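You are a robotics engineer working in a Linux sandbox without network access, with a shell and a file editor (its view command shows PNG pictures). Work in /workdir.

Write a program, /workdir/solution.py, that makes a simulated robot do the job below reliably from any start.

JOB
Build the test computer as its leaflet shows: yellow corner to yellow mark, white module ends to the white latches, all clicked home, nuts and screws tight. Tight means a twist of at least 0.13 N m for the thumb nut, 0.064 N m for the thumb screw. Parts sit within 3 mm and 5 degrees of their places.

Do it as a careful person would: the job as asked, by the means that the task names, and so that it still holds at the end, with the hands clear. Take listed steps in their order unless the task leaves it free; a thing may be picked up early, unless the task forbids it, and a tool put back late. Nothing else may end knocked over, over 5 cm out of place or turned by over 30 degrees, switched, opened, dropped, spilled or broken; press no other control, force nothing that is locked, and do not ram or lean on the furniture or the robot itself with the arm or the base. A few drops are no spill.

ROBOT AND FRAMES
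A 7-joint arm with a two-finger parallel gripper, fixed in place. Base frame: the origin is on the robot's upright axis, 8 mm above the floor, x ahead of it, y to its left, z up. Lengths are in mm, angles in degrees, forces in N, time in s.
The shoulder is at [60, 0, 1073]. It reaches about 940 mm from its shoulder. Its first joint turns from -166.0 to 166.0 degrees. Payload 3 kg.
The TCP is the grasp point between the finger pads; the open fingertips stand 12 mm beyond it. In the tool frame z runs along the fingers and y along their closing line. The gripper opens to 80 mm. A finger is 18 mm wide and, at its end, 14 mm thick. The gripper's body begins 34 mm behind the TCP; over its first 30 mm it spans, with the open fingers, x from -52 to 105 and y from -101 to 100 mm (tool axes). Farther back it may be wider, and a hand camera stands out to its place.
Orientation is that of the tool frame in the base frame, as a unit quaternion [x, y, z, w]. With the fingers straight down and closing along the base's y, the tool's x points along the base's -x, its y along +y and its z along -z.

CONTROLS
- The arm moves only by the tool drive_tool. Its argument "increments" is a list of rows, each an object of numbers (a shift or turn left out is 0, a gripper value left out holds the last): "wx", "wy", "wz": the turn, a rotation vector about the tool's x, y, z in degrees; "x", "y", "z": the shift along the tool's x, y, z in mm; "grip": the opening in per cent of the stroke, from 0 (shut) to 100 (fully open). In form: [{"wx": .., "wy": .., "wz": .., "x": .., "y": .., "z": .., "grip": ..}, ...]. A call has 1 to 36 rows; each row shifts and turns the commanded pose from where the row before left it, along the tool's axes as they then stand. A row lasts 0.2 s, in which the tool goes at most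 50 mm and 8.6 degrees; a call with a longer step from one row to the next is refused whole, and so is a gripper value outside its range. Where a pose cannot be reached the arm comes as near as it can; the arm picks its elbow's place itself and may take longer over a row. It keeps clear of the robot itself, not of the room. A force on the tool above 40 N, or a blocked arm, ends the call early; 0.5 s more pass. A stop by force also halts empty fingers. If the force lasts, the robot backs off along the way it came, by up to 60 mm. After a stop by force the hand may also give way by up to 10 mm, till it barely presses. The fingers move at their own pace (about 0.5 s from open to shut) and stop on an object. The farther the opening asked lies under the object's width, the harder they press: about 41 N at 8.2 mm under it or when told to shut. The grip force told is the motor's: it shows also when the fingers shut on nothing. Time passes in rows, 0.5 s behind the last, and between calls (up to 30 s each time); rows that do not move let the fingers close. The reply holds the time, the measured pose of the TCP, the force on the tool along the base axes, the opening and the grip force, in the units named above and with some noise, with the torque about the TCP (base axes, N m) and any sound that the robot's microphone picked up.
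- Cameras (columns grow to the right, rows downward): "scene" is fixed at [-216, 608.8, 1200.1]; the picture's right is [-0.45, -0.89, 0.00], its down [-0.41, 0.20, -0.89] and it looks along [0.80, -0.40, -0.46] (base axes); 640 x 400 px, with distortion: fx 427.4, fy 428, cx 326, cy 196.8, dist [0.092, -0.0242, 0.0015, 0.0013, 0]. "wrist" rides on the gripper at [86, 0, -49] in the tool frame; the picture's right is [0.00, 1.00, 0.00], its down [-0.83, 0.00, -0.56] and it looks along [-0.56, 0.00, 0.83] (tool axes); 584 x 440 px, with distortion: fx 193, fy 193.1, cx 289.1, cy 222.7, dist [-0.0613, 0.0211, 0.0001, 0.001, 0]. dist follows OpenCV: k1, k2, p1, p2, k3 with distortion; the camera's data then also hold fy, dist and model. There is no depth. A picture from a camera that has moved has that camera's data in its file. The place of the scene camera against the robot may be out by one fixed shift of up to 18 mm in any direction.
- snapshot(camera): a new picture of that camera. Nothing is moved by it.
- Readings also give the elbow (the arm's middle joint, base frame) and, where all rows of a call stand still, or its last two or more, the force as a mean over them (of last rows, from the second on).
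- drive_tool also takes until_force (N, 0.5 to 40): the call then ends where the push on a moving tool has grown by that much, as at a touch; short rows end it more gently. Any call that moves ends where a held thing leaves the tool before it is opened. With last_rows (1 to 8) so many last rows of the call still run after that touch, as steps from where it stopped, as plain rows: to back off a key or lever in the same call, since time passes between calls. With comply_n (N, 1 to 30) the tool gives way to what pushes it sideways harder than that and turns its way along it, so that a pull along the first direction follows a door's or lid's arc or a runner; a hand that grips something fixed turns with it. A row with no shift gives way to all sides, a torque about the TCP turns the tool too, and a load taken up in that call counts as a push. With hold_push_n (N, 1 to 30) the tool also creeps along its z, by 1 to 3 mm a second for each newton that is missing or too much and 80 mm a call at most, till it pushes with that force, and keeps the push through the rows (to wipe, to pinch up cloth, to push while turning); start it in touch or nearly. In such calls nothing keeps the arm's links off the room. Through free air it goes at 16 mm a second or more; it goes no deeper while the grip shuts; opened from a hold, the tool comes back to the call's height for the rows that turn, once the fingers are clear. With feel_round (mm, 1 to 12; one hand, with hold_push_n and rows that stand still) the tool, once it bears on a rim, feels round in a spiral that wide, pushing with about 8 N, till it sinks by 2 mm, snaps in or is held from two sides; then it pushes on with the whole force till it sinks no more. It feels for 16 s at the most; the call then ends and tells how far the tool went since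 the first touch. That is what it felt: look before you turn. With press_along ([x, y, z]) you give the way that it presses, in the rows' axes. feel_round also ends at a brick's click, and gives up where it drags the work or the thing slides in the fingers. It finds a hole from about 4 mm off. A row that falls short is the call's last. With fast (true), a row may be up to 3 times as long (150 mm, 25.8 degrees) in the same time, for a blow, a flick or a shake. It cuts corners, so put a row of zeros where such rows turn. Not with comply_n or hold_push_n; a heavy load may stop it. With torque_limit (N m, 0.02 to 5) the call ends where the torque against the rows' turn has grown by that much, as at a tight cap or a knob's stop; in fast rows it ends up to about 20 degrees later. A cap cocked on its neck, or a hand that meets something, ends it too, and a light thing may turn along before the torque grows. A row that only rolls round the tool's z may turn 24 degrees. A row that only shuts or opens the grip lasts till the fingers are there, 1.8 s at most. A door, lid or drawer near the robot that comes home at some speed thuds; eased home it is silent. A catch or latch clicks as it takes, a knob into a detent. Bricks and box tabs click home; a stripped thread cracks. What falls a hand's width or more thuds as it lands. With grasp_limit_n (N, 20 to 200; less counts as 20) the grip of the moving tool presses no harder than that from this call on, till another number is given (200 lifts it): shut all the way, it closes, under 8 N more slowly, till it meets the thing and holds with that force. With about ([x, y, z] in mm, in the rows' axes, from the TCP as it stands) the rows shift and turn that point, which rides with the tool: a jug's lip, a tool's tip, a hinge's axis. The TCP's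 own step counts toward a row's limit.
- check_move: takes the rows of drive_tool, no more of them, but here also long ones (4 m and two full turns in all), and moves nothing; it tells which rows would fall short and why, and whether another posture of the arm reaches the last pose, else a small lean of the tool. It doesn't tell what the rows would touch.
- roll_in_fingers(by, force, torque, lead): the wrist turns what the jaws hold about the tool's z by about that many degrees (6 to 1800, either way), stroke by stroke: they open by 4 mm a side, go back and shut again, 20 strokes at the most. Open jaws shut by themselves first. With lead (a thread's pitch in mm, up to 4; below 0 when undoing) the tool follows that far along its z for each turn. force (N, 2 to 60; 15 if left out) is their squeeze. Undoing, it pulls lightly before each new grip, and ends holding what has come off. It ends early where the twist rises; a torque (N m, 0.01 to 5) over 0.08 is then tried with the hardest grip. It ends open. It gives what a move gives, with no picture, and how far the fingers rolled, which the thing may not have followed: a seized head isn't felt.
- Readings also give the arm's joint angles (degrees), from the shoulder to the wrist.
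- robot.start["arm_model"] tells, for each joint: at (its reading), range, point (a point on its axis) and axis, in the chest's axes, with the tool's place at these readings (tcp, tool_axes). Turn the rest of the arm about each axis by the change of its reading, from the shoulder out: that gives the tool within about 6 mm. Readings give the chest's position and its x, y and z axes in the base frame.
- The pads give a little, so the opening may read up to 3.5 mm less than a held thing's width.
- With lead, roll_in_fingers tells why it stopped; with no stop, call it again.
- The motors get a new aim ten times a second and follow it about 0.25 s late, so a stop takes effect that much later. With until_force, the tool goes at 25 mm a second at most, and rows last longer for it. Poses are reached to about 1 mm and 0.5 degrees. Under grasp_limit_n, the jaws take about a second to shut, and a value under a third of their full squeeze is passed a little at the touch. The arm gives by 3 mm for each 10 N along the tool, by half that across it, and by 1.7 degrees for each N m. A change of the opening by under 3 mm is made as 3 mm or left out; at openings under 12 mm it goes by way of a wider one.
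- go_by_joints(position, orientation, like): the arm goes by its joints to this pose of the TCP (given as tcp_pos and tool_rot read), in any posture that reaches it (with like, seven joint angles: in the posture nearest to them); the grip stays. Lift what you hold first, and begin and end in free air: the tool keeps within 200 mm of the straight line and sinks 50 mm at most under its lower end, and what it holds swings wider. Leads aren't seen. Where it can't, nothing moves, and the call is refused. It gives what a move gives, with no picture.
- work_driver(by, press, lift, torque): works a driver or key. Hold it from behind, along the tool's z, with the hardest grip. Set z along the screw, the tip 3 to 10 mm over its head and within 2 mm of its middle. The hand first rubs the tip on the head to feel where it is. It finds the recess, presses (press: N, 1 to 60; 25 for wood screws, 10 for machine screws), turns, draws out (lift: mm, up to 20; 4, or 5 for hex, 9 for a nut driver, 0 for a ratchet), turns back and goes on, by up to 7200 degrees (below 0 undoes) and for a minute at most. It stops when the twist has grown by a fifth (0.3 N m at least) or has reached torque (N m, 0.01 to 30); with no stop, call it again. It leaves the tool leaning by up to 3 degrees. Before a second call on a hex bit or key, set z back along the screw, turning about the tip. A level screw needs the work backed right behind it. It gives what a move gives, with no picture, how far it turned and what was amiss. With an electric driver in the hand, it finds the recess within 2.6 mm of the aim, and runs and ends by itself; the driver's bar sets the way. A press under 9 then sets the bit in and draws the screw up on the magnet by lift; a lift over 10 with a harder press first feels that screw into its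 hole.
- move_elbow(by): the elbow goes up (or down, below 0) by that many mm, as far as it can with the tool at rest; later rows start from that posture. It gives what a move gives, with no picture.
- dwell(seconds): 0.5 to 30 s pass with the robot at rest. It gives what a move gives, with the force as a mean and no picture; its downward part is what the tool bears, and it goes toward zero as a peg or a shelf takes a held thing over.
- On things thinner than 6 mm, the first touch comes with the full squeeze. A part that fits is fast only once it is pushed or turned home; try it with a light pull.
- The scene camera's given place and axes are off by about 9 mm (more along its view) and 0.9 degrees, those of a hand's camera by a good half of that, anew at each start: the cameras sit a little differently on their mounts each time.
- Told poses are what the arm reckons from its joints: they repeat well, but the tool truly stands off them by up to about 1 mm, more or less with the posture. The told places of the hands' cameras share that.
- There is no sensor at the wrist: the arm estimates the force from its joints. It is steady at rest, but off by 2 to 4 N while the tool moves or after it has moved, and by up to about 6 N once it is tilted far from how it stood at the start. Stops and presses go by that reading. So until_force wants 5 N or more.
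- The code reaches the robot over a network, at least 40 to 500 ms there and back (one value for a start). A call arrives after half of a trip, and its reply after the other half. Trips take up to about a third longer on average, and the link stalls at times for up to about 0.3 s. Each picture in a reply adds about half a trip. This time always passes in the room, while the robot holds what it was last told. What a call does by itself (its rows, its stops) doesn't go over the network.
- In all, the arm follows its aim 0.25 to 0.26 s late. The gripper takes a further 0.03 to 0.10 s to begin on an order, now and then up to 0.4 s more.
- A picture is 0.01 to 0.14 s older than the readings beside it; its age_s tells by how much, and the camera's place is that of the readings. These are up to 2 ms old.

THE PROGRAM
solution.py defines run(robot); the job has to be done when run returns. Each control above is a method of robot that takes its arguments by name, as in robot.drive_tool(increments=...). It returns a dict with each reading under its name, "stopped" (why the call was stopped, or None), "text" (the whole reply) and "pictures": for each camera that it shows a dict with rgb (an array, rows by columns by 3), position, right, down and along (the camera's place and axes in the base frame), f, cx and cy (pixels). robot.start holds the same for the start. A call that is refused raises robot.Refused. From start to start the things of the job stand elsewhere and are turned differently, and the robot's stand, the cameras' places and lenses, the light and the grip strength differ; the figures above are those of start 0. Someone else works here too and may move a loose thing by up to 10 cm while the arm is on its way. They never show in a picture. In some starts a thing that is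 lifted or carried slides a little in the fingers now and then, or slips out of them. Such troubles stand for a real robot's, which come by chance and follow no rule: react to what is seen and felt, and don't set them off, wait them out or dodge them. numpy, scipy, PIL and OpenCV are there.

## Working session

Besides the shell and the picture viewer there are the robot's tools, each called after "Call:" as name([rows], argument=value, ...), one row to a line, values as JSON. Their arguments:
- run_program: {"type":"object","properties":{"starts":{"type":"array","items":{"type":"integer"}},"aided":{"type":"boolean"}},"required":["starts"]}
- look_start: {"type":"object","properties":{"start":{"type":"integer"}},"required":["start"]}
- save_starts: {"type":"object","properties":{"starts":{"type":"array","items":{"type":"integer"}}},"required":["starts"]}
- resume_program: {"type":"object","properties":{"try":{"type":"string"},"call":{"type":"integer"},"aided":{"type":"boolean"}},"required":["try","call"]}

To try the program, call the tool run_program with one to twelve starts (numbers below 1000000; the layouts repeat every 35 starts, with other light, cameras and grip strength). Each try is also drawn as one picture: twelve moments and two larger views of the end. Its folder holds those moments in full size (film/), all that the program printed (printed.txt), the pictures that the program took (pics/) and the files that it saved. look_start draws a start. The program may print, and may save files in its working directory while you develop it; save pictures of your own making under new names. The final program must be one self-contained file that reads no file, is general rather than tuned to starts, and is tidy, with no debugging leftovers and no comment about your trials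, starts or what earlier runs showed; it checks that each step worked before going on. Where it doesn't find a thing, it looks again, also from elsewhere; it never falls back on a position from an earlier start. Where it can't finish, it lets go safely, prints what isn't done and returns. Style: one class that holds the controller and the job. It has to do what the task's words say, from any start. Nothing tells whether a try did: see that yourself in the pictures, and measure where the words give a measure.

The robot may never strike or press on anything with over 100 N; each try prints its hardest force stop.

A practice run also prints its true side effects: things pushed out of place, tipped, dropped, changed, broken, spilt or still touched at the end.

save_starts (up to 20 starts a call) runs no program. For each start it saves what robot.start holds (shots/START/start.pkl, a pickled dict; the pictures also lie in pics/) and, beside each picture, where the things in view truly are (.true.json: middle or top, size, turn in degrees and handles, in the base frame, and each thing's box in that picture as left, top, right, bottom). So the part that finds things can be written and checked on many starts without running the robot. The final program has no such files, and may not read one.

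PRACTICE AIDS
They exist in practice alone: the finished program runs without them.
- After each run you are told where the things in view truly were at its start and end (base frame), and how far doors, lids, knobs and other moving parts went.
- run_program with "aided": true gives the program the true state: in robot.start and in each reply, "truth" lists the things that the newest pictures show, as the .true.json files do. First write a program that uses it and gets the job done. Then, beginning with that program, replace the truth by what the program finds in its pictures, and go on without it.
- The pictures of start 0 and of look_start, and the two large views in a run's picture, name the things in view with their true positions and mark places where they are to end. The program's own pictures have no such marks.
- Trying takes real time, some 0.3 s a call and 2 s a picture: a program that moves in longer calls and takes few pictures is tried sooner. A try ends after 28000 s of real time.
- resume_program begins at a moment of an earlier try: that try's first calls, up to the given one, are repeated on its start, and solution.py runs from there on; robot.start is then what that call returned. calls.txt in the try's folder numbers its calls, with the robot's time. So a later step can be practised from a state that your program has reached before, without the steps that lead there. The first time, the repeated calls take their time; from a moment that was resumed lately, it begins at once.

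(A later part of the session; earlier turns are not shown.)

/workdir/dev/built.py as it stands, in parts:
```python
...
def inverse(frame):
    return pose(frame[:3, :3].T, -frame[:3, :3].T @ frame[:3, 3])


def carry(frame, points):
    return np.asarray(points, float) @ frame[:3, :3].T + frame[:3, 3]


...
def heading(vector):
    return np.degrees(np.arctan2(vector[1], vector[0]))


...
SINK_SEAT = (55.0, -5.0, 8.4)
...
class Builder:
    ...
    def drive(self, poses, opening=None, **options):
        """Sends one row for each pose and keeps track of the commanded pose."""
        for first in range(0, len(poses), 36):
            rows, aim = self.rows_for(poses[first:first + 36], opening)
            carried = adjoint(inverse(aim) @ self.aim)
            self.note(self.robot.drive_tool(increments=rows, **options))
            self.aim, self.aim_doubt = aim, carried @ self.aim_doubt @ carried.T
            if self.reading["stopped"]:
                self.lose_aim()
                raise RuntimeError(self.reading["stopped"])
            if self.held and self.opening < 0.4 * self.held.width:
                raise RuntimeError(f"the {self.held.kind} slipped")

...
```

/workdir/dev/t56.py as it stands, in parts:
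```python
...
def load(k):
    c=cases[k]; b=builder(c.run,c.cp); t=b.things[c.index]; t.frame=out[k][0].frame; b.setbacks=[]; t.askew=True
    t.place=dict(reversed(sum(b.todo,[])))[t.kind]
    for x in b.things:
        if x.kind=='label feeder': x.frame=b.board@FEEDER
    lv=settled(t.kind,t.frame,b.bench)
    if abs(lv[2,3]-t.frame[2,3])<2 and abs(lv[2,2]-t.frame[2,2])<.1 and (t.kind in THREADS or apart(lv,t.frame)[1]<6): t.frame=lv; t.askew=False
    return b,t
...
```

```bash
cd /workdir/dev; export OMP_NUM_THREADS=1 OPENBLAS_NUM_THREADS=1; awk '$1>=1412 && $1<=1423' ../runs/053_start250/log.txt | sed -E "s/'joint angles.*//; s/'ft_torque[^]]*\]//; s/'mean force[^]]*\]//; s/drive_tool //; s/'increments': //" | cut -c1-260; awk '$1=="#" && $2>=1290 && $2<=1320' ../runs/053_start250/log.txt | sed -E 's/ypr \[[^]]*\]//; s/ T \[.*//' | cut -c1-120; cat > t81.py <<'E'
from d import *
import pickle
for cp in (1387,):
    d=pickle.load(open('/workdir/runs/053_start250/cp_%d.pkl'%cp,'rb'))
    B=inverse(d['board']); print(np.round(B@d['tool'],2)); print(np.round(B@d['tool']@d['held'].grip,2))
    for t in d['things']:
        if t.fitted and ('card' in t.kind or 'screw' in t.kind): print(t.kind,np.round((B@t.frame)[:3,3],1))
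E
python3 t81.py; python3 sh2.py 2 053_start250:1388; cat sh2.py | head -20
```

```text
1412 [3342] {'3 rows grip None'} -> {'t': 3118.7, 'tcp_pos': [570.4, 302.9, 849.4], 'force': [-1.7, -1.4, 6.5], , , 'opening': 12.7, 'grip_force': 29.0, 
1413 [3347] {'10 rows grip None'} -> {'t': 3121.8, 'tcp_pos': [574.0, 304.7, 848.6], 'force': [0.9, -0.6, 1.9], , , 'opening': 12.7, 'grip_force': 29.5, 
1414 [3351] {'4 rows grip None'} -> {'t': 3123.5, 'tcp_pos': [574.1, 304.7, 846.1], 'force': [-0.3, -0.4, 0.4], , , 'opening': 12.7, 'grip_force': 28.8, 
1415 [3356] {'4 rows grip None'} -> {'t': 3125.3, 'tcp_pos': [574.1, 304.7, 844.3], 'force': [-0.7, 0.1, 2.6], , , 'opening': 12.7, 'grip_force': 28.9, 
1416 [3359] {'3 rows grip None'} -> {'t': 3126.8, 'tcp_pos': [574.1, 304.7, 844.2], 'force': [-1.7, -0.4, 5.5], , , 'opening': 12.7, 'grip_force': 28.6, 
1417 [3363] {'3 rows grip None'} -> {'t': 3128.4, 'tcp_pos': [574.1, 304.6, 844.3], 'force': [-0.3, 0.2, 0.8], , , 'opening': 12.7, 'grip_force': 28.8, 
1418 [3367] {'3 rows grip 34.375', 'grasp_limit_n': 200} -> {'t': 3130.2, 'tcp_pos': [574.1, 304.6, 844.3], 'force': [-0.1, 0.8, 0.6], , , 'opening': 27.7, 'grip_force': 0.0, 
1419 [3369] {'5 rows grip None'} -> {'t': 3132.1, 'tcp_pos': [600.4, 297.9, 870.2], 'force': [0.3, -0.7, 0.9], , 'opening': 27.7, 'grip_force': 0.0, 
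1420 [3369] check_move {'15 rows grip None'} -> {'every row is in reach': ''}
1421 [3372] {'17 rows grip 30.0'} -> {'t': 3137.2, 'tcp_pos': [562.3, 306.6, 886.6], 'force': [1.1, -1.6, 0.1], , , 'opening': 23.7, 'grip_force': 0.1, 
1422 [3375] {'11 rows grip None', 'until_force': 10} -> {'stopped': "stopped in row 9: the force on the tool changed by as much as was asked; the commanded pose now lies on the row's line, as far along as the tool got", 't': 3140.2, 'tcp_pos': [562.7, 306.1, 8
1423 [3377] {'5 rows grip None'} -> {'t': 3142.1, 'tcp_pos': [562.0, 306.4, 896.3], 'force': [0.2, -2.0, -0.8], , 'opening': 23.7, 'grip_force': 0.0, 
# 1293 t=2735 close thumb screw 1.51 [-213.4  179.6  -14.7] 
# 1293 t=2735 level 1.49 [0.1 0.1]
# 1293 t=2735 PLAN thumb screw fit 73 [-9.1  0.  21.6]  -> [-138.   135.    64.7] ypr [-140.    0.    0.]
# 1296 t=2743 hover thumb screw 2.07 1.51 [ 0.5 -0.8 -1.7] 
# 1298 t=2748 closed 12.7 want 13.5 29.0 [3.5, 0.4, 1.4]
# 1301 t=2752 in hand thumb screw 12.7 False [(0.38, '-0.2 -0.3 -0.1d'), (0.38, '-0.1 -0.4 -0.1d')]  was 
# 1304 t=2758 in hand thumb screw 12.7 False [(0.33, '0.3 0.3 0.2d'), (0.34, '0.3 0.3 0.2d')]  was 
# 1304 t=2758 base 0.44 [-0.32 -0.11  0.02]
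# 1306 t=2762 CHECKPOINT over thumb screw
# 1307 t=2762 in hand thumb screw 12.7 False [(0.31, '-0.0 -0.0 -0.0d'), (0.32, '-0.4 -0.4 -0.2d')]  was 
# 1307 t=2762 base 0.41 [-0.35 -0.25  0.16]
# 1309 t=2768 touch [-0.7  6.6  7.5]  F [-1.12, -1.52, 6.57]
# 1312 t=2775 touch [-0.1 -0.4  5.1]  F [-0.71, -0.48, 7.66]
# 1313 t=2776 eased [ 0.  -0.4  5.1]  F [0.99, 0.06, 2.46]
# 1318 t=2788 CHECKPOINT round thumb screw
# 1320 t=2850 rolled 0.085 [ 0.3  0.4 -2.2]  F [0.33, -0.54, -1.85]
[[  0.53   0.64  -0.55 -90.9 ]
 [  0.44  -0.77  -0.46 141.12]
 [ -0.72   0.    -0.69 100.75]
 [  0.     0.     0.     1.  ]]
[[ -0.77   0.64  -0.   -98.3 ]
 [ -0.64  -0.77   0.   134.9 ]
 [  0.     0.     1.    79.03]
 [  0.     0.     0.     1.  ]]
graphics card [-57.9  44.9   2.7]
sound card [-137.6   45.4    3.3]
network card [-97.4  45.1   3.3]
thumb screw [-138.2  135.    63.8]
from d import *
f=float(sys.argv[1]); ims=[];L=[]
for a in sys.argv[2:]:
    r,ns=a.split(':'); b=builder(r,0); S=shots(r)
    for n in map(int,ns.split(',')):
        s=min(S,key=lambda s:abs(s['n']-n)); L.append(r[9:]+':%d'%s['n'])
        ims.append(cv2.resize(rgb(view(b,s))[:330,70:-70],None,fx=f,fy=f,interpolation=cv2.INTER_AREA if f<1 else cv2.INTER_CUBIC))
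sheet(ims,min(len(ims),int(3.2/f)),labels=L)
```

View /workdir/v/a.png

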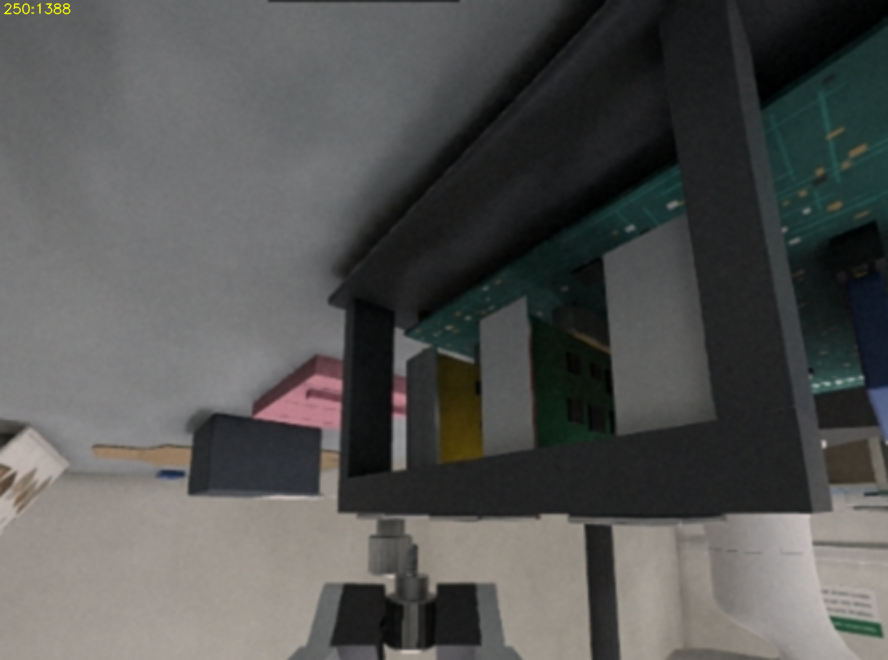

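```bash
cd /workdir/dev; export OMP_NUM_THREADS=1 OPENBLAS_NUM_THREADS=1; grep -E "BOARD MOVED" ../runs/053_start250/log.txt; awk '$1>=1318 && $1<=1383 && $2!="check_move" && $3!="check_move" && $3!="snapshot"' ../runs/053_start250/log.txt | sed -E "s/'joint angles.*//; s/'ft_torque[^]]*\]//; s/'mean force[^]]*\]//; s/drive_tool //; s/'increments': //; s/'tcp_pos'://; s/'grip_force.*//; s/\[[0-9]+\] //; s/ rows grip//; s/[{}']//g" | cut -c1-150; cat > t81.py <<'E'
from d import *
import pickle
for cp in (1306,1387):
    d=pickle.load(open('/workdir/runs/053_start250/cp_%d.pkl'%cp,'rb'))
    print(carry(d['board'],[(-138,135,64),(-98,135,64),SINK_SEAT]).round(1),heading(d['board'][:,0]))
E
python3 t81.py; grep -h " base " ../runs/053_start2*/log.txt ../runs/048*/log.txt | awk '{print $5}' | sort -n | awk '{a[NR]=$1} END {for(i=1;i<=60;i+=3) printf "%s ", a[i]; print "n",NR, "median", a[int(NR/2)]}'
```

```text
1318 11 None, until_force: 10 -> t: 2788.2,  [539.5, 339.4, 848.9], force: [0.6, 0.3, -2.7], , opening: 23.8, 
1319 1 30.0 -> t: 2789.4,  [539.5, 339.4, 849.0], force: [0.6, 0.4, -2.7], , opening: 23.8, 
1320 roll_in_fingers by: 900, force: 15, lead: 0.8, torque: 0.085 -> t: 2849.6,  [539.9, 339.1, 846.6], force: [0.4, -0.5, -1.9], , , opening: 22.1, 
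1321 1 30.0 -> t: 2850.8,  [538.6, 339.5, 848.8], force: [0.3, -1.2, 0.3], , opening: 25.1, 
1322 roll_in_fingers by: 900, force: 15, lead: 0.8, torque: 0.085 -> t: 2914.0,  [539.6, 339.7, 847.1], force: [2.6, -1.5, 0.3], , , opening: 22.1, 
1323 1 30.0 -> t: 2915.6,  [539.1, 338.9, 848.4], force: [1.2, -1.5, -0.5], , opening: 25.1, 
1324 roll_in_fingers by: 900, force: 15, lead: 0.8, torque: 0.085 -> stopped: the twist at the wrist rose to the torque asked for, t: 2949.7,  [539.5,
1325 5 None -> t: 2951.6,  [539.1, 339.3, 886.0], force: [2.3, -0.1, -1.2], , opening: 21.8, 
1327 5 100.0 -> t: 2954.3,  [526.3, 405.6, 891.6], force: [0.2, -3.2, 0.4], , opening: 80.0, 
1330 5 100.0 -> t: 2957.7,  [564.8, 355.6, 888.8], force: [1.6, -1.3, -1.4], , , opening: 80.0, 
1333 9 100.0 -> t: 2961.7,  [547.7, 422.8, 889.2], force: [1.6, -0.9, -1.3], , , opening: 80.0, 
1335 2 None -> t: 2963.8,  [547.7, 422.8, 889.2], force: [1.5, -0.9, -1.3], , , opening: 80.0, 
1337 10 100.0 -> t: 2970.1,  [258.8, 303.8, 846.8], force: [1.0, -3.3, 0.4], , , opening: 80.0, 
1340 6 100.0 -> t: 2973.6,  [332.0, 249.3, 843.7], force: [-0.2, 0.0, -0.8], , , opening: 80.0, 
1343 7 100.0 -> t: 2977.4,  [179.0, 348.9, 843.6], force: [1.6, -0.2, -1.1], , , opening: 80.0, 
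1346 8 34.75 -> t: 2984.1,  [233.4, 268.8, 786.4], force: [0.7, -0.9, 0.0], , , opening: 27.6, 
1348 11 None, until_force: 10 -> t: 2988.1,  [232.6, 259.3, 749.9], force: [0.5, 0.4, -0.6], , opening: 27.6, 
1349 3 0.0, grasp_limit_n: 200 -> t: 2989.9,  [232.7, 259.4, 750.0], force: [0.6, 0.4, -0.6], , , opening: 12.9, 
1350 5 None, until_force: 16 -> t: 2991.8,  [233.1, 259.9, 775.4], force: [0.0, -1.6, -0.8], , opening: 12.9, 
1351 4 None -> t: 2993.6,  [232.7, 259.5, 810.1], force: [0.4, -1.2, -1.5], , opening: 12.9, 
1354 24 None -> t: 3000.7,  [359.8, 309.7, 790.2], force: [0.3, -1.1, -0.8], , , opening: 12.7, 
1356 5 None, until_force: 12 -> t: 3003.9,  [360.3, 309.9, 757.9], force: [0.6, -0.6, -1.3], , opening: 12.7, 
1357 7 None -> t: 3006.2,  [359.7, 309.6, 752.7], force: [1.1, -0.7, -0.2], , , opening: 12.7, 
1358 4 None -> t: 3008.0,  [360.3, 309.5, 750.3], force: [-0.8, -0.9, -0.1], , , opening: 12.7, 
1359 4 None -> t: 3009.7,  [360.3, 309.5, 749.9], force: [-1.9, -2.0, 5.3], , , opening: 12.7, 
1360 3 None -> t: 3011.3,  [360.3, 309.5, 749.9], force: [-0.6, -1.6, -0.4], , , opening: 12.7, 
1361 3 34.75, grasp_limit_n: 200 -> t: 3012.8,  [360.3, 309.6, 749.9], force: [-0.5, -1.6, -0.3], , , opening: 27.8, 
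1362 5 None -> t: 3014.8,  [364.9, 301.2, 786.7], force: [0.0, 0.4, -0.2], , opening: 27.8, 
1363 2 None -> t: 3016.1,  [364.8, 301.2, 786.6], force: [0.0, 0.4, -0.1], , , opening: 27.8, 
1365 7 100.0 -> t: 3021.9,  [396.8, 219.3, 843.0], force: [1.9, 0.0, -1.0], , , opening: 80.0, 
1368 22 100.0 -> t: 3028.7,  [420.9, 317.9, 846.9], force: [2.3, 0.3, -1.9], , , opening: 80.0, 
1371 10 100.0 -> t: 3032.9,  [375.3, 363.5, 846.9], force: [1.5, -0.3, -1.3], , , opening: 80.0, 
1374 22 34.375 -> t: 3040.4,  [342.9, 334.8, 778.6], force: [1.2, -0.9, 0.9], , , opening: 27.8, 
1375 move_elbow by: 300 -> t: 3042.1,  [342.9, 334.7, 778.9], force: [3.2, -0.1, -0.6], , opening: 27.8, 
1377 11 None, until_force: 10 -> t: 3046.1,  [356.8, 311.8, 751.4], force: [2.1, 0.3, 1.7], , opening: 27.8, 
1378 3 0.0, grasp_limit_n: 200 -> t: 3048.0,  [356.7, 311.9, 751.5], force: [1.7, 0.4, 1.5], , , opening: 12.7, 
1379 5 None, until_force: 16 -> t: 3050.1,  [357.1, 312.2, 776.5], force: [3.3, 0.8, 1.7], , opening: 12.7, 
1380 4 None -> t: 3051.9,  [356.5, 311.7, 811.2], force: [3.4, -0.8, 0.0], , opening: 12.7, 
1383 17 None -> t: 3057.4,  [571.7, 303.6, 883.2], force: [-0.1, 0.0, -0.1], , , opening: 12.7, 
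[[539.4 339.1 820.6]
 [562.  306.2 820.6]
 [533.4 100.7 765.1]] -55.46822370085796
[[539.4 339.1 820.6]
 [562.  306.2 820.6]
 [533.4 100.7 765.1]] -55.46822370085796
0.07 0.07 0.07 0.08 0.12 0.17 0.19 0.24 0.24 0.25 0.25 0.26 0.26 0.27 0.27 0.27 0.28 0.28 0.28 0.28 n 666 median 0.4
```

```bash
cd /workdir; wc -l src/*.py; cat src/f_sight.py
```

```text
   160 src/a_geom.py
   447 src/b_vision.py
   192 src/c_models.py
   183 src/d_finding.py
   201 src/d_grips.py
   239 src/e_arm.py
   348 src/f_sight.py
   213 src/f_think.py
   279 src/g_hand.py
   149 src/h_job.py
     2 src/z_run.py
  2413 total
    # ------------------------------------------------------------ seeing

    def prepare(self, picture, on_hand=True):
        """A picture as a view, with the camera's true place and the parts that the hand hides."""
        view = make_view(picture)
        if on_hand:
            view.eye, view.tool = view.told @ self.mount_error, view.told @ inverse(self.mount)
            view.gains = view.gains if self.gains is None else self.gains
            key = round(self.opening), *np.round(self.mount_error[:3, 3], 1)
            if key not in self.covers:
                ahead = [solid for solid in hand_shape(self.opening).solids if solid.high[0] < 60]
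                self.covers[key] = cover_of(view, make_shape(ahead), view.tool)
            view.cover = self.covers[key]
        elif self.scene:
            view.eye, view.gains = self.scene.eye, self.scene.gains
            view.cover = cover_of(view, hand_shape(self.opening), self.tool)
        return view

    def snap(self, camera="wrist"):
        return self.prepare(self.robot.snapshot(camera=camera)["pictures"][camera], camera == "wrist")

    def viewpoint(self, target, way, distance, leans=(0, -20, -38, 20), rolls=range(-195, 110, 15), ideal=22):
        """The nearest tool pose whose camera sees the target from the given side, well clear of the fingers."""
        bearing = heading(target - self.shoulder)
        now = to_polar(self.shoulder, self.aim, self.reading["joint angles"])[5]
        homeward = unit(self.shoulder + 250 * Z - target)
        options = []
        for lean, roll, (share, farther) in itertools.product(
                leans, rolls, ((0, 1), (0, 1.2), (0, 1.45), (0.3, 1.2), (0.5, 1.6), (0.7, 2.2))):
            toward = unit((1 - share) * unit(np.asarray(way, float)) + share * homeward)
            tool = from_polar(self.shoulder, (bearing, 0, 0, 0, lean, roll))
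            tool[:3, 3] = target + toward * distance * farther - tool[:3, :3] @ self.mount[:3, 3]
            right, down, along = -toward @ (tool @ self.mount)[:3, :3]
            above, aside = np.degrees(np.arctan2([-down, abs(right)], along))
            if -12 < above < 37 and aside < 35 and self.lowest(tool, 80) > self.bench + 85:
                cost = abs(roll - now) + 2 * abs(above - ideal) + 1.5 * aside + 500 * share + 300 * farther
                options.append((cost, len(options), tool))
        least, best = np.inf, None
        for cost, _, tool in sorted(options):
            found = cost < least and self.posture(tool)
            cost += 5 * max(found.strain - 15, 0) + 2 * np.clip(18 - found.joints[5], 0, 25) if found else np.inf
            if cost < least and all(map(self.reachable, (tool, shift(*-12 * homeward) @ tool))) and self.free(tool, 80) > 15:
                least, best = cost, tool
        return best

    def look(self, target, way=Z, distance=150.0, **wishes):
        tool = self.viewpoint(np.asarray(target, float), way, distance, **wishes)
        if tool is None:
            return []
        self.travel(tool, None if self.held else 80)
        return [self.snap()]

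    def spot_board(self, views):
        """The likeliest pose of the board, which faces the robot, in these views."""
        guesses = []
        for view in views:
            for pixel in blobs(cv2.blur(likeness(colours(view, all_pixels(view, 1)), "teal"), (13, 13)) > 0.2, 300)[:3]:
                for drop in range(190, 440, 25):
                    place = on_level(view, pixel, self.shoulder[2] - drop)
                    if norm(place[:2] - self.shoulder[:2]) < 800:
                        guesses += [shift(*place) @ turn(Z, heading(place) - yaw) for yaw in range(15, 166, 10)]
        found = search_shape(views, SHAPES["board"], guesses, spread(15, (0, 0, 6)), rounds=14) if guesses else []
        return found[0] if found and found[0].share > 0.1 else None

    def set_board(self, frame):
        """Takes a pose for the board, and for what is known to stand round it."""
        self.board, self.bench, self.things = frame, frame[2, 3] + BENCH, []
        self.add("board", frame).fitted = True
        self.add("backdrop", frame @ BACKDROP)

    def white_balance(self, views):
        """Takes the bench round the board for grey."""
        ring = [(x, y, BENCH) for x in range(-200, 201, 10) for y in range(-200, 220, 10) if y < -145 or y > 190]
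        greys = []
        for view in views:
            points = carry(self.board, ring)
            points = points[in_sight(view, points, [screen(SHAPES["board"], self.board)], 3.0)]
            greys.append(sample(view.image, project(view, points))[:, :3])
        for view in views:
            view.gains = np.float32(0.55 / np.median(np.vstack(greys), axis=0))
        return views[0].gains

    def find_board(self):
        """Finds the board, and on it the true place of the hand's camera."""
        height = self.tool[2, 3]
        views = [self.prepare(self.robot.start["pictures"][name], name == "wrist") for name in ("scene", "wrist")]
        for bearing in (None, 30, -20, 75, -65):
            if bearing is not None:
                self.travel(from_polar(self.shoulder, (bearing, 430, height, 0, 0, 0)))
                views = [self.snap()]
            found = self.spot_board(views)
            self.bench, self.things = height - 300, []
            if found is None:
                continue
            place = found.frame[:3, 3] - self.shoulder
            views = views[-1:]
            for inward, roll in ((110, 0), (0, -35)):
                self.travel(from_polar(self.shoulder, (heading(place), norm(place[:2]) - inward,
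                                                       min(height, found.frame[2, 3] + 240), 0, 0, roll)))
                views.append(self.snap())
            self.set_board(found.frame)
            self.gains = self.white_balance(views)
            found = self.spot_board(views)
            if found is not None and found.share > 0.35 and self.calibrate(views[1:], found.frame):
                return
        raise RuntimeError("the board was not found")

    def calibrate(self, views, frame):
        """Looks at the board from all round; tells whether the pictures agree."""
        shape = SHAPES["board"]
        self.set_board(fit_shape(views[-1:], shape, frame, spread(20, (0.01, 0.01, 5)), reaches=(10, 7, 5, 3, 2))[0])
        score = 0.0
        for roll, way in ((-80, (0.1, -0.1, 1)), (-110, (-0.5, -0.3, 1)), (-180, (0, -0.25, 1)), (-170, (0, 0.35, 1)),
                          (0, (0, -0.55, 1)), (10, (0, 0.1, 1)), (85, (0.1, -0.3, 1))):
            views += self.look(self.board[:3, 3], self.board[:3, :3] @ way, 215, rolls=(roll,), ideal=12)
            frame, self.mount_error, score = fit_mount(views, shape, self.board, self.mount_error, (12, 8, 5, 3))
            self.set_board(frame)
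        self.gains = self.white_balance(views)
        frame, self.mount_error, score = fit_mount(views, shape, self.board, self.mount_error, (3, 2, 1.5))
        self.set_board(frame)
        self.views = views
        return score > 0.15

    def calibrate_scene(self):
        """Finds the true place of the scene camera from the board in its first picture."""
        view = make_view(self.robot.start["pictures"]["scene"])
        self.white_balance([view])
        frame = search_shape([view], SHAPES["board"], [self.board], spread(12, 0.1), rounds=14)[0].frame
        frame, score = fit_shape([view], SHAPES["board"], frame, spread(10, 0.9), reaches=(6, 4, 3, 2, 1.5))
        view.eye = self.board @ inverse(frame) @ view.eye
        self.scene = view if score > 0.15 else None
        say("scene", round(score, 2), fmt(inverse(self.board) @ frame))  # DEVX

    def follow_board(self, views):
        """Checks in fresh views that the board is where it was; if not, all that is fitted has gone with it."""
        frame, _ = fit_shape(views, SHAPES["board"], self.board, spread((4, 4, 0.01), (*LEVEL, 1.5)),
                             reaches=(8, 5, 3, 2), screens=self.screens(self.things[0]))
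        distance, angle = apart(frame, self.board)
        if distance > 0.8 or angle > 0.3:
            say("BOARD MOVED", fmt(inverse(self.board) @ frame))  # DEVX
            for thing in self.things:
                thing.frame = frame @ inverse(self.board) @ thing.frame if thing.fitted else thing.frame
            self.board = frame

    def survey(self, *more):
        """Pictures of the whole work area round the board, and of more places."""
        views = []
        for x, y in ((-100, -160), (-250, -120), (-400, -110), (-420, 60), (-330, 200), (-205, 60), (-120, 190),
                     (110, 190), (290, 170), (430, 120), (410, -70), (230, -110), *more):
            views += self.look(carry(self.board, (x, y, BENCH)), Z, 230, ideal=5, rolls=range(-30, 31, 15)) or self.look(
                carry(self.board, (x, y, BENCH)), Z, 230)
        return views

    def add(self, kind, frame=None):
        self.things.append(Record(kind=kind, shape=SHAPES[kind], frame=frame, merit=0.0, fitted=False, askew=False,
                                  doubted=False, tight=False, place=None, mishaps=0, wait=0, trail=[]))
        return self.things[-1]

    def screens(self, *but):
        return [screen(thing.shape, thing.frame) for thing in self.things
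                if thing.frame is not None and thing.kind not in ("other work", "pedestal")
                and not any(thing is each for each in (self.held, *but))]

    def masked(self, view, thing):
        """A view without the pixels at which other things look like this one."""
        paint, cover = TRAITS[thing.kind].paint, view.cover.copy()
        for other in self.screens(thing):
            solids = [solid for solid in other.shape.solids if PAINTS[solid.paint] in [paint] + LOOKALIKES.get(paint, [])]
            if solids:
                cover[cover_of(view, make_shape(solids, 100), inverse(other.back), 2.0) < 1e5] = 0
        return Record(**{**vars(view), "cover": cover})

    def credit(self, thing, frame, wedged):
        """How far to trust a pose: it needs room, and must be neither print on the board nor another of its kind."""
        kind, shape, middle = thing.kind, thing.shape, carry(frame, [thing.shape.middle])
        mates = [other for other in self.things if other is thing or {kind, other.kind} in NESTED]
        room = 0.0 if wedged else self.room(shape, frame, 1.0, mates)
        room = min(room, 2 + carry(frame, outline(shape))[:, 2].min() - self.bench + 5 * (kind in CARD_SLOTS))
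        x, y, z = carry(inverse(self.board), middle[0])
        if abs(x) < 150 and abs(y) < 120 and z < min(3.0, shape.size.min() / 2 - 3.5):
            return 0.0
        if any(distance_to(shape, carry(inverse(other.frame), middle))[0] < 1.5
               for other in self.things if other.kind == kind and other is not thing and other.frame is not None):
            return 0.0
        misses = sum(norm(middle[0] - place) < 15 for place in self.misses)
        return 0.7 ** misses * (ramp(room, -5, 6) if thing.askew else room > -min(3.0, 0.3 * shape.size.min()))

    def sightings(self, thing, views, near=None, within=170):
        """Poses that the views suggest for a thing, anywhere on the bench or near a place; the likeliest first."""
        kind, screens = thing.kind, self.screens(thing)

        def rated(found, askew, wedged=False):
            found.merit *= self.credit(thing, found.frame, wedged) * (0.85 if askew else 1)
            return found

        for frame in self.hunches(thing):
            if near is not None and norm(carry(frame, thing.shape.middle) - near) > within:
                continue
            guesses = [(each, thing.askew) for each in [frame] + twins(kind, frame, thing.askew)]
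            guesses += [(settled(kind, frame, self.bench), False)] if thing.askew else []
            yield max((rated(judge(views, kind, each, leeway(kind, askew) / 2, screens, (8, 5, 3, 2, 1.5)), askew, askew)
                       for each, askew in guesses), key=lambda each: each.merit)
        xs, ys = np.arange(-550, 520, 3.0), np.arange(-205, 320, 3.0)
        if near is not None:
            x, y, _ = np.clip(carry(inverse(self.board), near), (-550, -205, 0), (520, 320, 0))
            xs, ys = xs[np.abs(xs - x) < within], ys[np.abs(ys - y) < within]
        grid = carry(self.board, np.stack(np.meshgrid(xs, ys, BENCH), axis=-1)[:, :, 0])
        height = 1.3 * carry(TRAITS[kind].rests[0], thing.shape.middle)[2]
        searches = [(rated(find_resting(views, kind, place, self.bench, screens), False)
                     for place in spots(views, kind, grid, [height], screens))]
        if thing.askew:
            masked = [self.masked(view, thing) for view in views]
            searches.append(rated(find_tumbled(views, masked, kind, place, screens), True)
                            for place in spots(masked, kind, grid, (6, 17, 28, 39, 52, 66), screens))
        for each in itertools.zip_longest(*searches):
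            yield from filter(None, each)

    def seek(self, thing, views, near=None, tries=4, within=170):
        """The best of the first few sightings; more are weighed for a thing that may have tumbled."""
        best, more = Record(frame=None, merit=0.0), 4 * bool(thing.trail)
        sightings = itertools.islice(self.sightings(thing, views, near, within), tries + more if views else 0)
        for count, found in enumerate(sightings):
            best = max(best, found, key=lambda each: each.merit)
            if count >= more and best.merit > max(1.0 - 0.1 * (count - more), 0.75):
                break
        return best

    def hunches(self, thing):
        """Poses worth a try: where a thing has lately been or was bound for, and cards and their rack together."""
        frames = [frame for frame in [thing.frame] + thing.trail if frame is not None]
        for other in self.things:
            if other.frame is not None and other.kind == "card rack" and thing.kind in RACK_SLOTS:
                frames += [other.frame @ turn(Z, yaw) @ shift(*RACK_SLOTS[thing.kind]) for yaw in (0, 180)]
            if other.frame is not None and other.kind in RACK_SLOTS and thing.kind == "card rack" and other.frame[2, 2] > 0.9:
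                level = shift(*other.frame[:2, 3], self.bench) @ turn(Z, heading(other.frame[:, 1]) - 90)
                frames.append(level @ shift(x=-RACK_SLOTS[other.kind][0]))
        return frames

    def find_leaflet(self, views):
        """The pose of the leaflet that leans behind the board."""
        shape, screens = SHAPES["leaflet"], self.screens()[:1]
        points = carry(self.board @ BACKDROP, outline(shape))
        views = sorted(views, key=lambda view: -in_sight(view, points, screens, 3.0).sum())[:5] + [self.scene] * bool(self.scene)

        def best(guesses, doubt):
            return max((fit_shape(views, shape, guess, doubt, reaches=(14, 8, 4, 2), screens=screens)
                        for guess in guesses), key=lambda fit: fit[1])[0]

        frame = best((self.board @ shift(x, y + 250) @ turn(Z, yaw) @ shift(y=-250) @ BACKDROP
                      for x in (-100, -30, 40, 110) for y in (-45, -15, 15) for yaw in (-5, 5)), spread((40, 40, 0.5), (*LEVEL, 6)))
        return best((frame @ shift(x - (inverse(self.board) @ frame)[0, 3]) for x in range(-165, 166, 15)),
                    spread((15, 10, 0.5), (*LEVEL, 2)))

    def take_stock(self, views):
        """Finds the parts, and what stands round them; what was found first helps with the rest."""
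        edge = self.board @ FRONT_EDGE
        self.edge = fit_shape([view for view in views if (inverse(edge) @ view.eye)[1, 3] < 155], SHAPES["bench"], edge,
                              spread((0.01, 20, 0.01), (*LEVEL, 3)), anchor=edge, reaches=(10, 6, 3, 2))[0]
        self.things[1:] = []
        self.add("pedestal", shift(*self.shoulder))
        self.add("flanks", self.board @ BACKDROP)
        self.add("other work", self.board @ shift(z=BENCH))
        self.add("leaflet", self.find_leaflet(views))
        self.add("label feeder", fit_shape(views, SHAPES["label feeder"], self.board @ FEEDER,
                                           spread((5, 5, 0.1), (*LEVEL, 1)), reaches=(6, 3, 2))[0])
        wanted = [self.add(kind) for kind in STOCK]
        for tries, thing in itertools.product((6, 12), wanted):
            if thing.merit < 0.8:
                found = self.seek(thing, views, tries=tries)
                if found.merit > 0.4:
                    thing.frame, thing.merit = found.frame, found.merit
        for thing in wanted:
            frame = thing.frame
            if thing.merit < (0.8 if thing.kind in GROUPS else 0.5) and thing.kind not in GRIPS and not self.examine(thing):
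                if thing.kind in GROUPS:
                    raise LookupError(f"no sight of the {thing.kind}")
                thing.frame = frame
        self.unpack()

    def unpack(self):
        """Tells apart the things that were found together with their stands."""
        for group in [thing for thing in self.things if thing.kind in GROUPS]:
            self.things = [thing for thing in self.things if thing is not group]
            for kind, offset in GROUPS[group.kind]:
                self.add(kind, None if group.frame is None else group.frame @ shift(*offset))

    def close_views(self, place, size):
        """Pictures of a place from above and from two sides."""
        inward = unit(np.r_[(self.shoulder - place)[:2], 0])
        sideward = np.cross(Z, inward)
        views = []
        for way in (Z + 0.1 * inward, Z + 0.6 * sideward + 0.3 * inward, Z - 0.6 * sideward + 0.3 * inward):
            views += self.look(place, way, 120 + 0.25 * size, ideal=15)
        return views

    def leads(self, thing):
        """Poses at which to look for a thing: where it was, round about there, then all over the bench."""
        last = thing.frame
        if last is not None:
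            yield last
            place, thing.askew = carry(last, thing.shape.middle), thing.kind in GRIPS
            found = self.seek(thing, self.close_views(place, 300), place, tries=10)
            if found.merit > 0.3:
                yield found.frame
        for fresh in (False, True) if last is None else (True,):
            if fresh:
                self.views, thing.askew = self.survey((150, 20), (20, -60), (-100, 20)), thing.kind in GRIPS
            found = sorted(itertools.islice(self.sightings(thing, self.views), 24), key=lambda each: -each.merit)
            yield from (each.frame for each in found[:5] if each.merit > 0.15)

    def likelier(self, thing, found, views):
        """The pose found for a thing, or its resting pose on the bench if that fits about as well."""
        if thing.kind in GRIPS and (thing.askew or thing.kind in CARD_SLOTS):
            level = judge(views, thing.kind, settled(thing.kind, found.frame, self.bench),
                          spread((3, 3, 0.3), (*LEVEL, 6)), self.screens(thing))
            say("level", round(level.merit, 2), np.round(apart(level.frame, found.frame), 1))  # DEVX
            if level.merit > (0.9 if thing.askew else 0.8) * found.merit:
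                thing.askew = False
                return level.frame
        return found.frame

    def refit_neighbours(self, thing, views):
        """What a fallen thing lies against may have given way."""
        for other in self.things:
            if (other.kind in GRIPS and not other.fitted and other is not thing and other.frame is not None
                    and gap(thing.shape, thing.frame, other.shape, other.frame, 25.0) < 25):
                found = judge(views, other.kind, other.frame, spread(3, 6), self.screens(other), (8, 5, 3, 2, 1.5))
                other.frame = found.frame if found.merit > 0.75 else other.frame

    def examine(self, thing):
        """Takes close pictures of a thing and fits its pose; returns the pictures, or none if it is not found."""
        for frame in self.leads(thing):
            for _ in range(3):
                thing.frame, place = frame, carry(frame, thing.shape.middle)
                views = self.close_views(place, thing.shape.size.max())
                found = self.seek(thing, views, place, within=120)
                say("close", thing.kind, round(found.merit, 2), found.frame is not None and fmt(inverse(self.board) @ found.frame))  # DEVX
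                if found.merit < 0.4 or (found.merit < 0.6 and all(apart(found.frame, each)[0] > 6 for each in thing.trail)):
                    break
                frame = found.frame
                if norm(carry(frame, thing.shape.middle) - place) < 25:
                    fallen = len(thing.trail) > 1
                    thing.frame, thing.merit, thing.trail = self.likelier(thing, found, views), found.merit, []
                    if fallen:
                        self.refit_neighbours(thing, views)
                    return views
            thing.frame = None
        return []
```

```bash
cd /workdir; cat src/h_job.py
```

```text
    # ------------------------------------------------------------ the job

    def seats(self, kind, place):
        """The poses in which a part fits its place."""
        seat = self.board @ shift(*place)
        if kind == "cooler fan":
            seat = self.base_of(kind).frame @ shift(*np.subtract(place, SINK_SEAT))
        return [seat @ turn(Z, yaw) for yaw in range(0, 360, ENTRIES[kind].symmetry)]

    def burden(self, thing, parts, step):
        """How hard it is to take a part now and the others after it. What has to be pushed free is best done early."""
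        picks = [] if thing.frame is None else self.picks(thing, thing.frame, 5)
        own = min((cost + 150 * (grip.use == MOVE) for cost, grip in picks), default=2400 - 400 * len(parts))
        entry = next(each for each in step if each[0] == thing.kind)
        parts, step = [each for each in parts if each is not thing], [each for each in step if each is not entry]
        frame, thing.frame = thing.frame, self.board @ shift(*entry[1])
        later = min((self.burden(other, parts, step) for other in parts), default=0)
        thing.frame = frame
        return own + 0.9 * later

    def next_move(self, step):
        """Looks at the parts that are due and plans a move: of one that has strayed or is under way, else of the handiest."""
        places = dict(reversed(step))
        parts = [thing for thing in self.things if thing.kind in places and not thing.fitted]
        parts = sorted(parts, key=lambda thing: (not thing.trail, thing.wait, self.burden(thing, parts, step) + 20 * thing.mishaps))
        if "cooler fan" in places:
            self.inspect(self.base_of("cooler fan"), self.base_of("cooler fan").frame, 4.5)
        for thing in parts:
            views, thing.place = self.examine(thing), places[thing.kind]
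            seats = self.seats(thing.kind, thing.place)
            if views and not self.blocked(thing, seats[0]):
                move = thing.askew and thing.mishaps > 3 and self.plan_shove(thing)
                move = move or self.plan(thing, seats) or self.plan_rescue(thing) or self.plan_shove(thing)
                if move:
                    return move, views
        raise LookupError(f"the {parts[0].kind} " + ("was not found" if parts[0].frame is None else "cannot be reached"))

    def inspect(self, thing, seat, tolerance):
        """Checks in close pictures that a part sits on its seat."""
        before, views = self.board, self.close_views(carry(seat, thing.shape.middle), thing.shape.size.max())
        self.follow_board(views)
        seat = self.board @ inverse(before) @ seat
        found = max((judge(views, thing.kind, frame, spread(1.5, 2), self.screens(thing), (4, 3, 2, 1.5))
                     for frame in (seat, thing.frame)), key=lambda each: each.merit)
        distance, angle = apart(seat @ shift(*thing.shape.middle), found.frame @ shift(*thing.shape.middle))
        say("INSPECT", thing.kind, round(found.merit, 2), fmt(inverse(seat) @ found.frame), err(thing, seat))  # DEVX
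        thing.frame = pose(seat[:3, :3] if thing.kind != "heat sink" else turn(Z, heading(found.frame[:, 0]))[:3, :3], found.frame[:3, 3])
        if distance > tolerance or angle > 5 or found.merit < 0.1:
            thing.frame = found.frame
            raise RuntimeError(f"the {thing.kind} is not on its seat")

    def carry_out(self, move, views):
        thing = move.thing
        if move.grip is None:
            return self.shove(move)
        say("PLAN", thing.kind, move.grip.use, round(move.cost), fmt(move.grip.tool), "->", fmt(inverse(self.board) @ move.goal))  # DEVX
        self.setbacks.append(thing.frame @ move.grip.tool)
        self.pick(thing, move.grip, views)
        self.see_in_hand([self.snap()])
        self.setbacks.pop()
        if move.left == 0:
            home = self.insert(move.goal)
            self.release(move.grip.opening)
            if not home:
                self.tamp(thing, move.goal)
            if thing.kind in THREADS:
                self.screw_down(thing)
            self.inspect(thing, move.goal, 4.5 if self.clicked else 2.8)
            thing.fitted = True
        else:
            self.setbacks.append(move.goal @ move.grip.tool)
            self.put_down(move.goal)
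            if not thing.wait:
                self.setbacks.pop()
            self.release(move.grip.opening)
            thing.frame, thing.wait = move.goal, -1 if move.left == 1 else max(thing.wait, 0) + 1

    def fit_parts(self, step):
        """Fits the parts of a step, striking off their places; a mishap or a dead end means another try."""
        patience, last = 10 + 8 * len(step), None
        while patience > 0:
            move, patience = None, patience - 1
            try:
                if not step:
                    return self.tighten_all()
                move, views = self.next_move(step)
                self.carry_out(move, views)
                if move.thing.fitted:
                    step.remove((move.thing.kind, move.thing.place))
            except LookupError as dead_end:
                say("DEAD END", dead_end, [f.name for f in traceback.extract_tb(dead_end.__traceback__)][1:])  # DEVX
                last, patience, self.setbacks = dead_end, patience - 8, []
            except (RuntimeError, ValueError, self.robot.Refused) as mishap:
                say("MISHAP", mishap, [f.name for f in traceback.extract_tb(mishap.__traceback__)][1:])  # DEVX
                last = mishap
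                if move:
                    move.thing.mishaps += 1
                    move.thing.wait = max(move.thing.wait, 0)
                self.free_hand()
            self.glide(self.aim); checkpoint(self, "move done")  # DEVX
        raise LookupError(last or "too many tries")

    def loose(self):
        return [thing for thing in self.things if thing.kind in THREADS and thing.fitted and not thing.tight]

    def tighten_all(self):
        """Tightens what has been run down, and the first once more, as the others shift its load."""
        for thing in self.loose() + self.loose()[:1]:
            self.screw_down(thing)
        for thing in self.loose():
            print(f"A {thing.kind} is as tight as the fingers get it, but its twist was not confirmed.")
            thing.tight = True

    def free_hand(self):
        """Recovers from a mishap, even if that brings another."""
        for _ in range(3):
            with contextlib.suppress(RuntimeError, self.robot.Refused):
                return self.recover()
        if self.held:
            self.release(self.opening + 8)

    def get_ready(self, tries=2):
        """Finds the board and all that is on the bench; if that fails, it starts afresh."""
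        try:
            self.find_board()
            self.calibrate_scene()
            self.views += self.survey()
            self.take_stock(self.views)
        except (LookupError, RuntimeError, ValueError, self.robot.Refused):
            say("AFRESH", traceback.format_exc())  # DEVX
            if not (tries and self.go_home()):
                raise
            self.get_ready(tries - 1)

    def build(self):
        """Does the job; whatever comes of it, the hand ends empty and clear of the work."""
        try:
            self.get_ready()
            say("STOCK", [(t.kind[:9], round(t.merit, 1)) for t in self.things if t.kind in STOCK and t.merit < 0.9])  # DEVX
            for step in self.todo:
                self.fit_parts(step)
        except Exception as trouble:
            say("GIVE UP", traceback.format_exc())  # DEVX
            undone = [f"tighten a {thing.kind}" for thing in self.loose()]
            undone += [f"fit a {kind}" for step in self.todo for kind, _ in step]
            print(f"Not finished ({trouble}). Still to do: {', '.join(undone)}.")
            self.free_hand()
        with contextlib.suppress(RuntimeError, self.robot.Refused):
            self.find_way(self.home(), None)
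```

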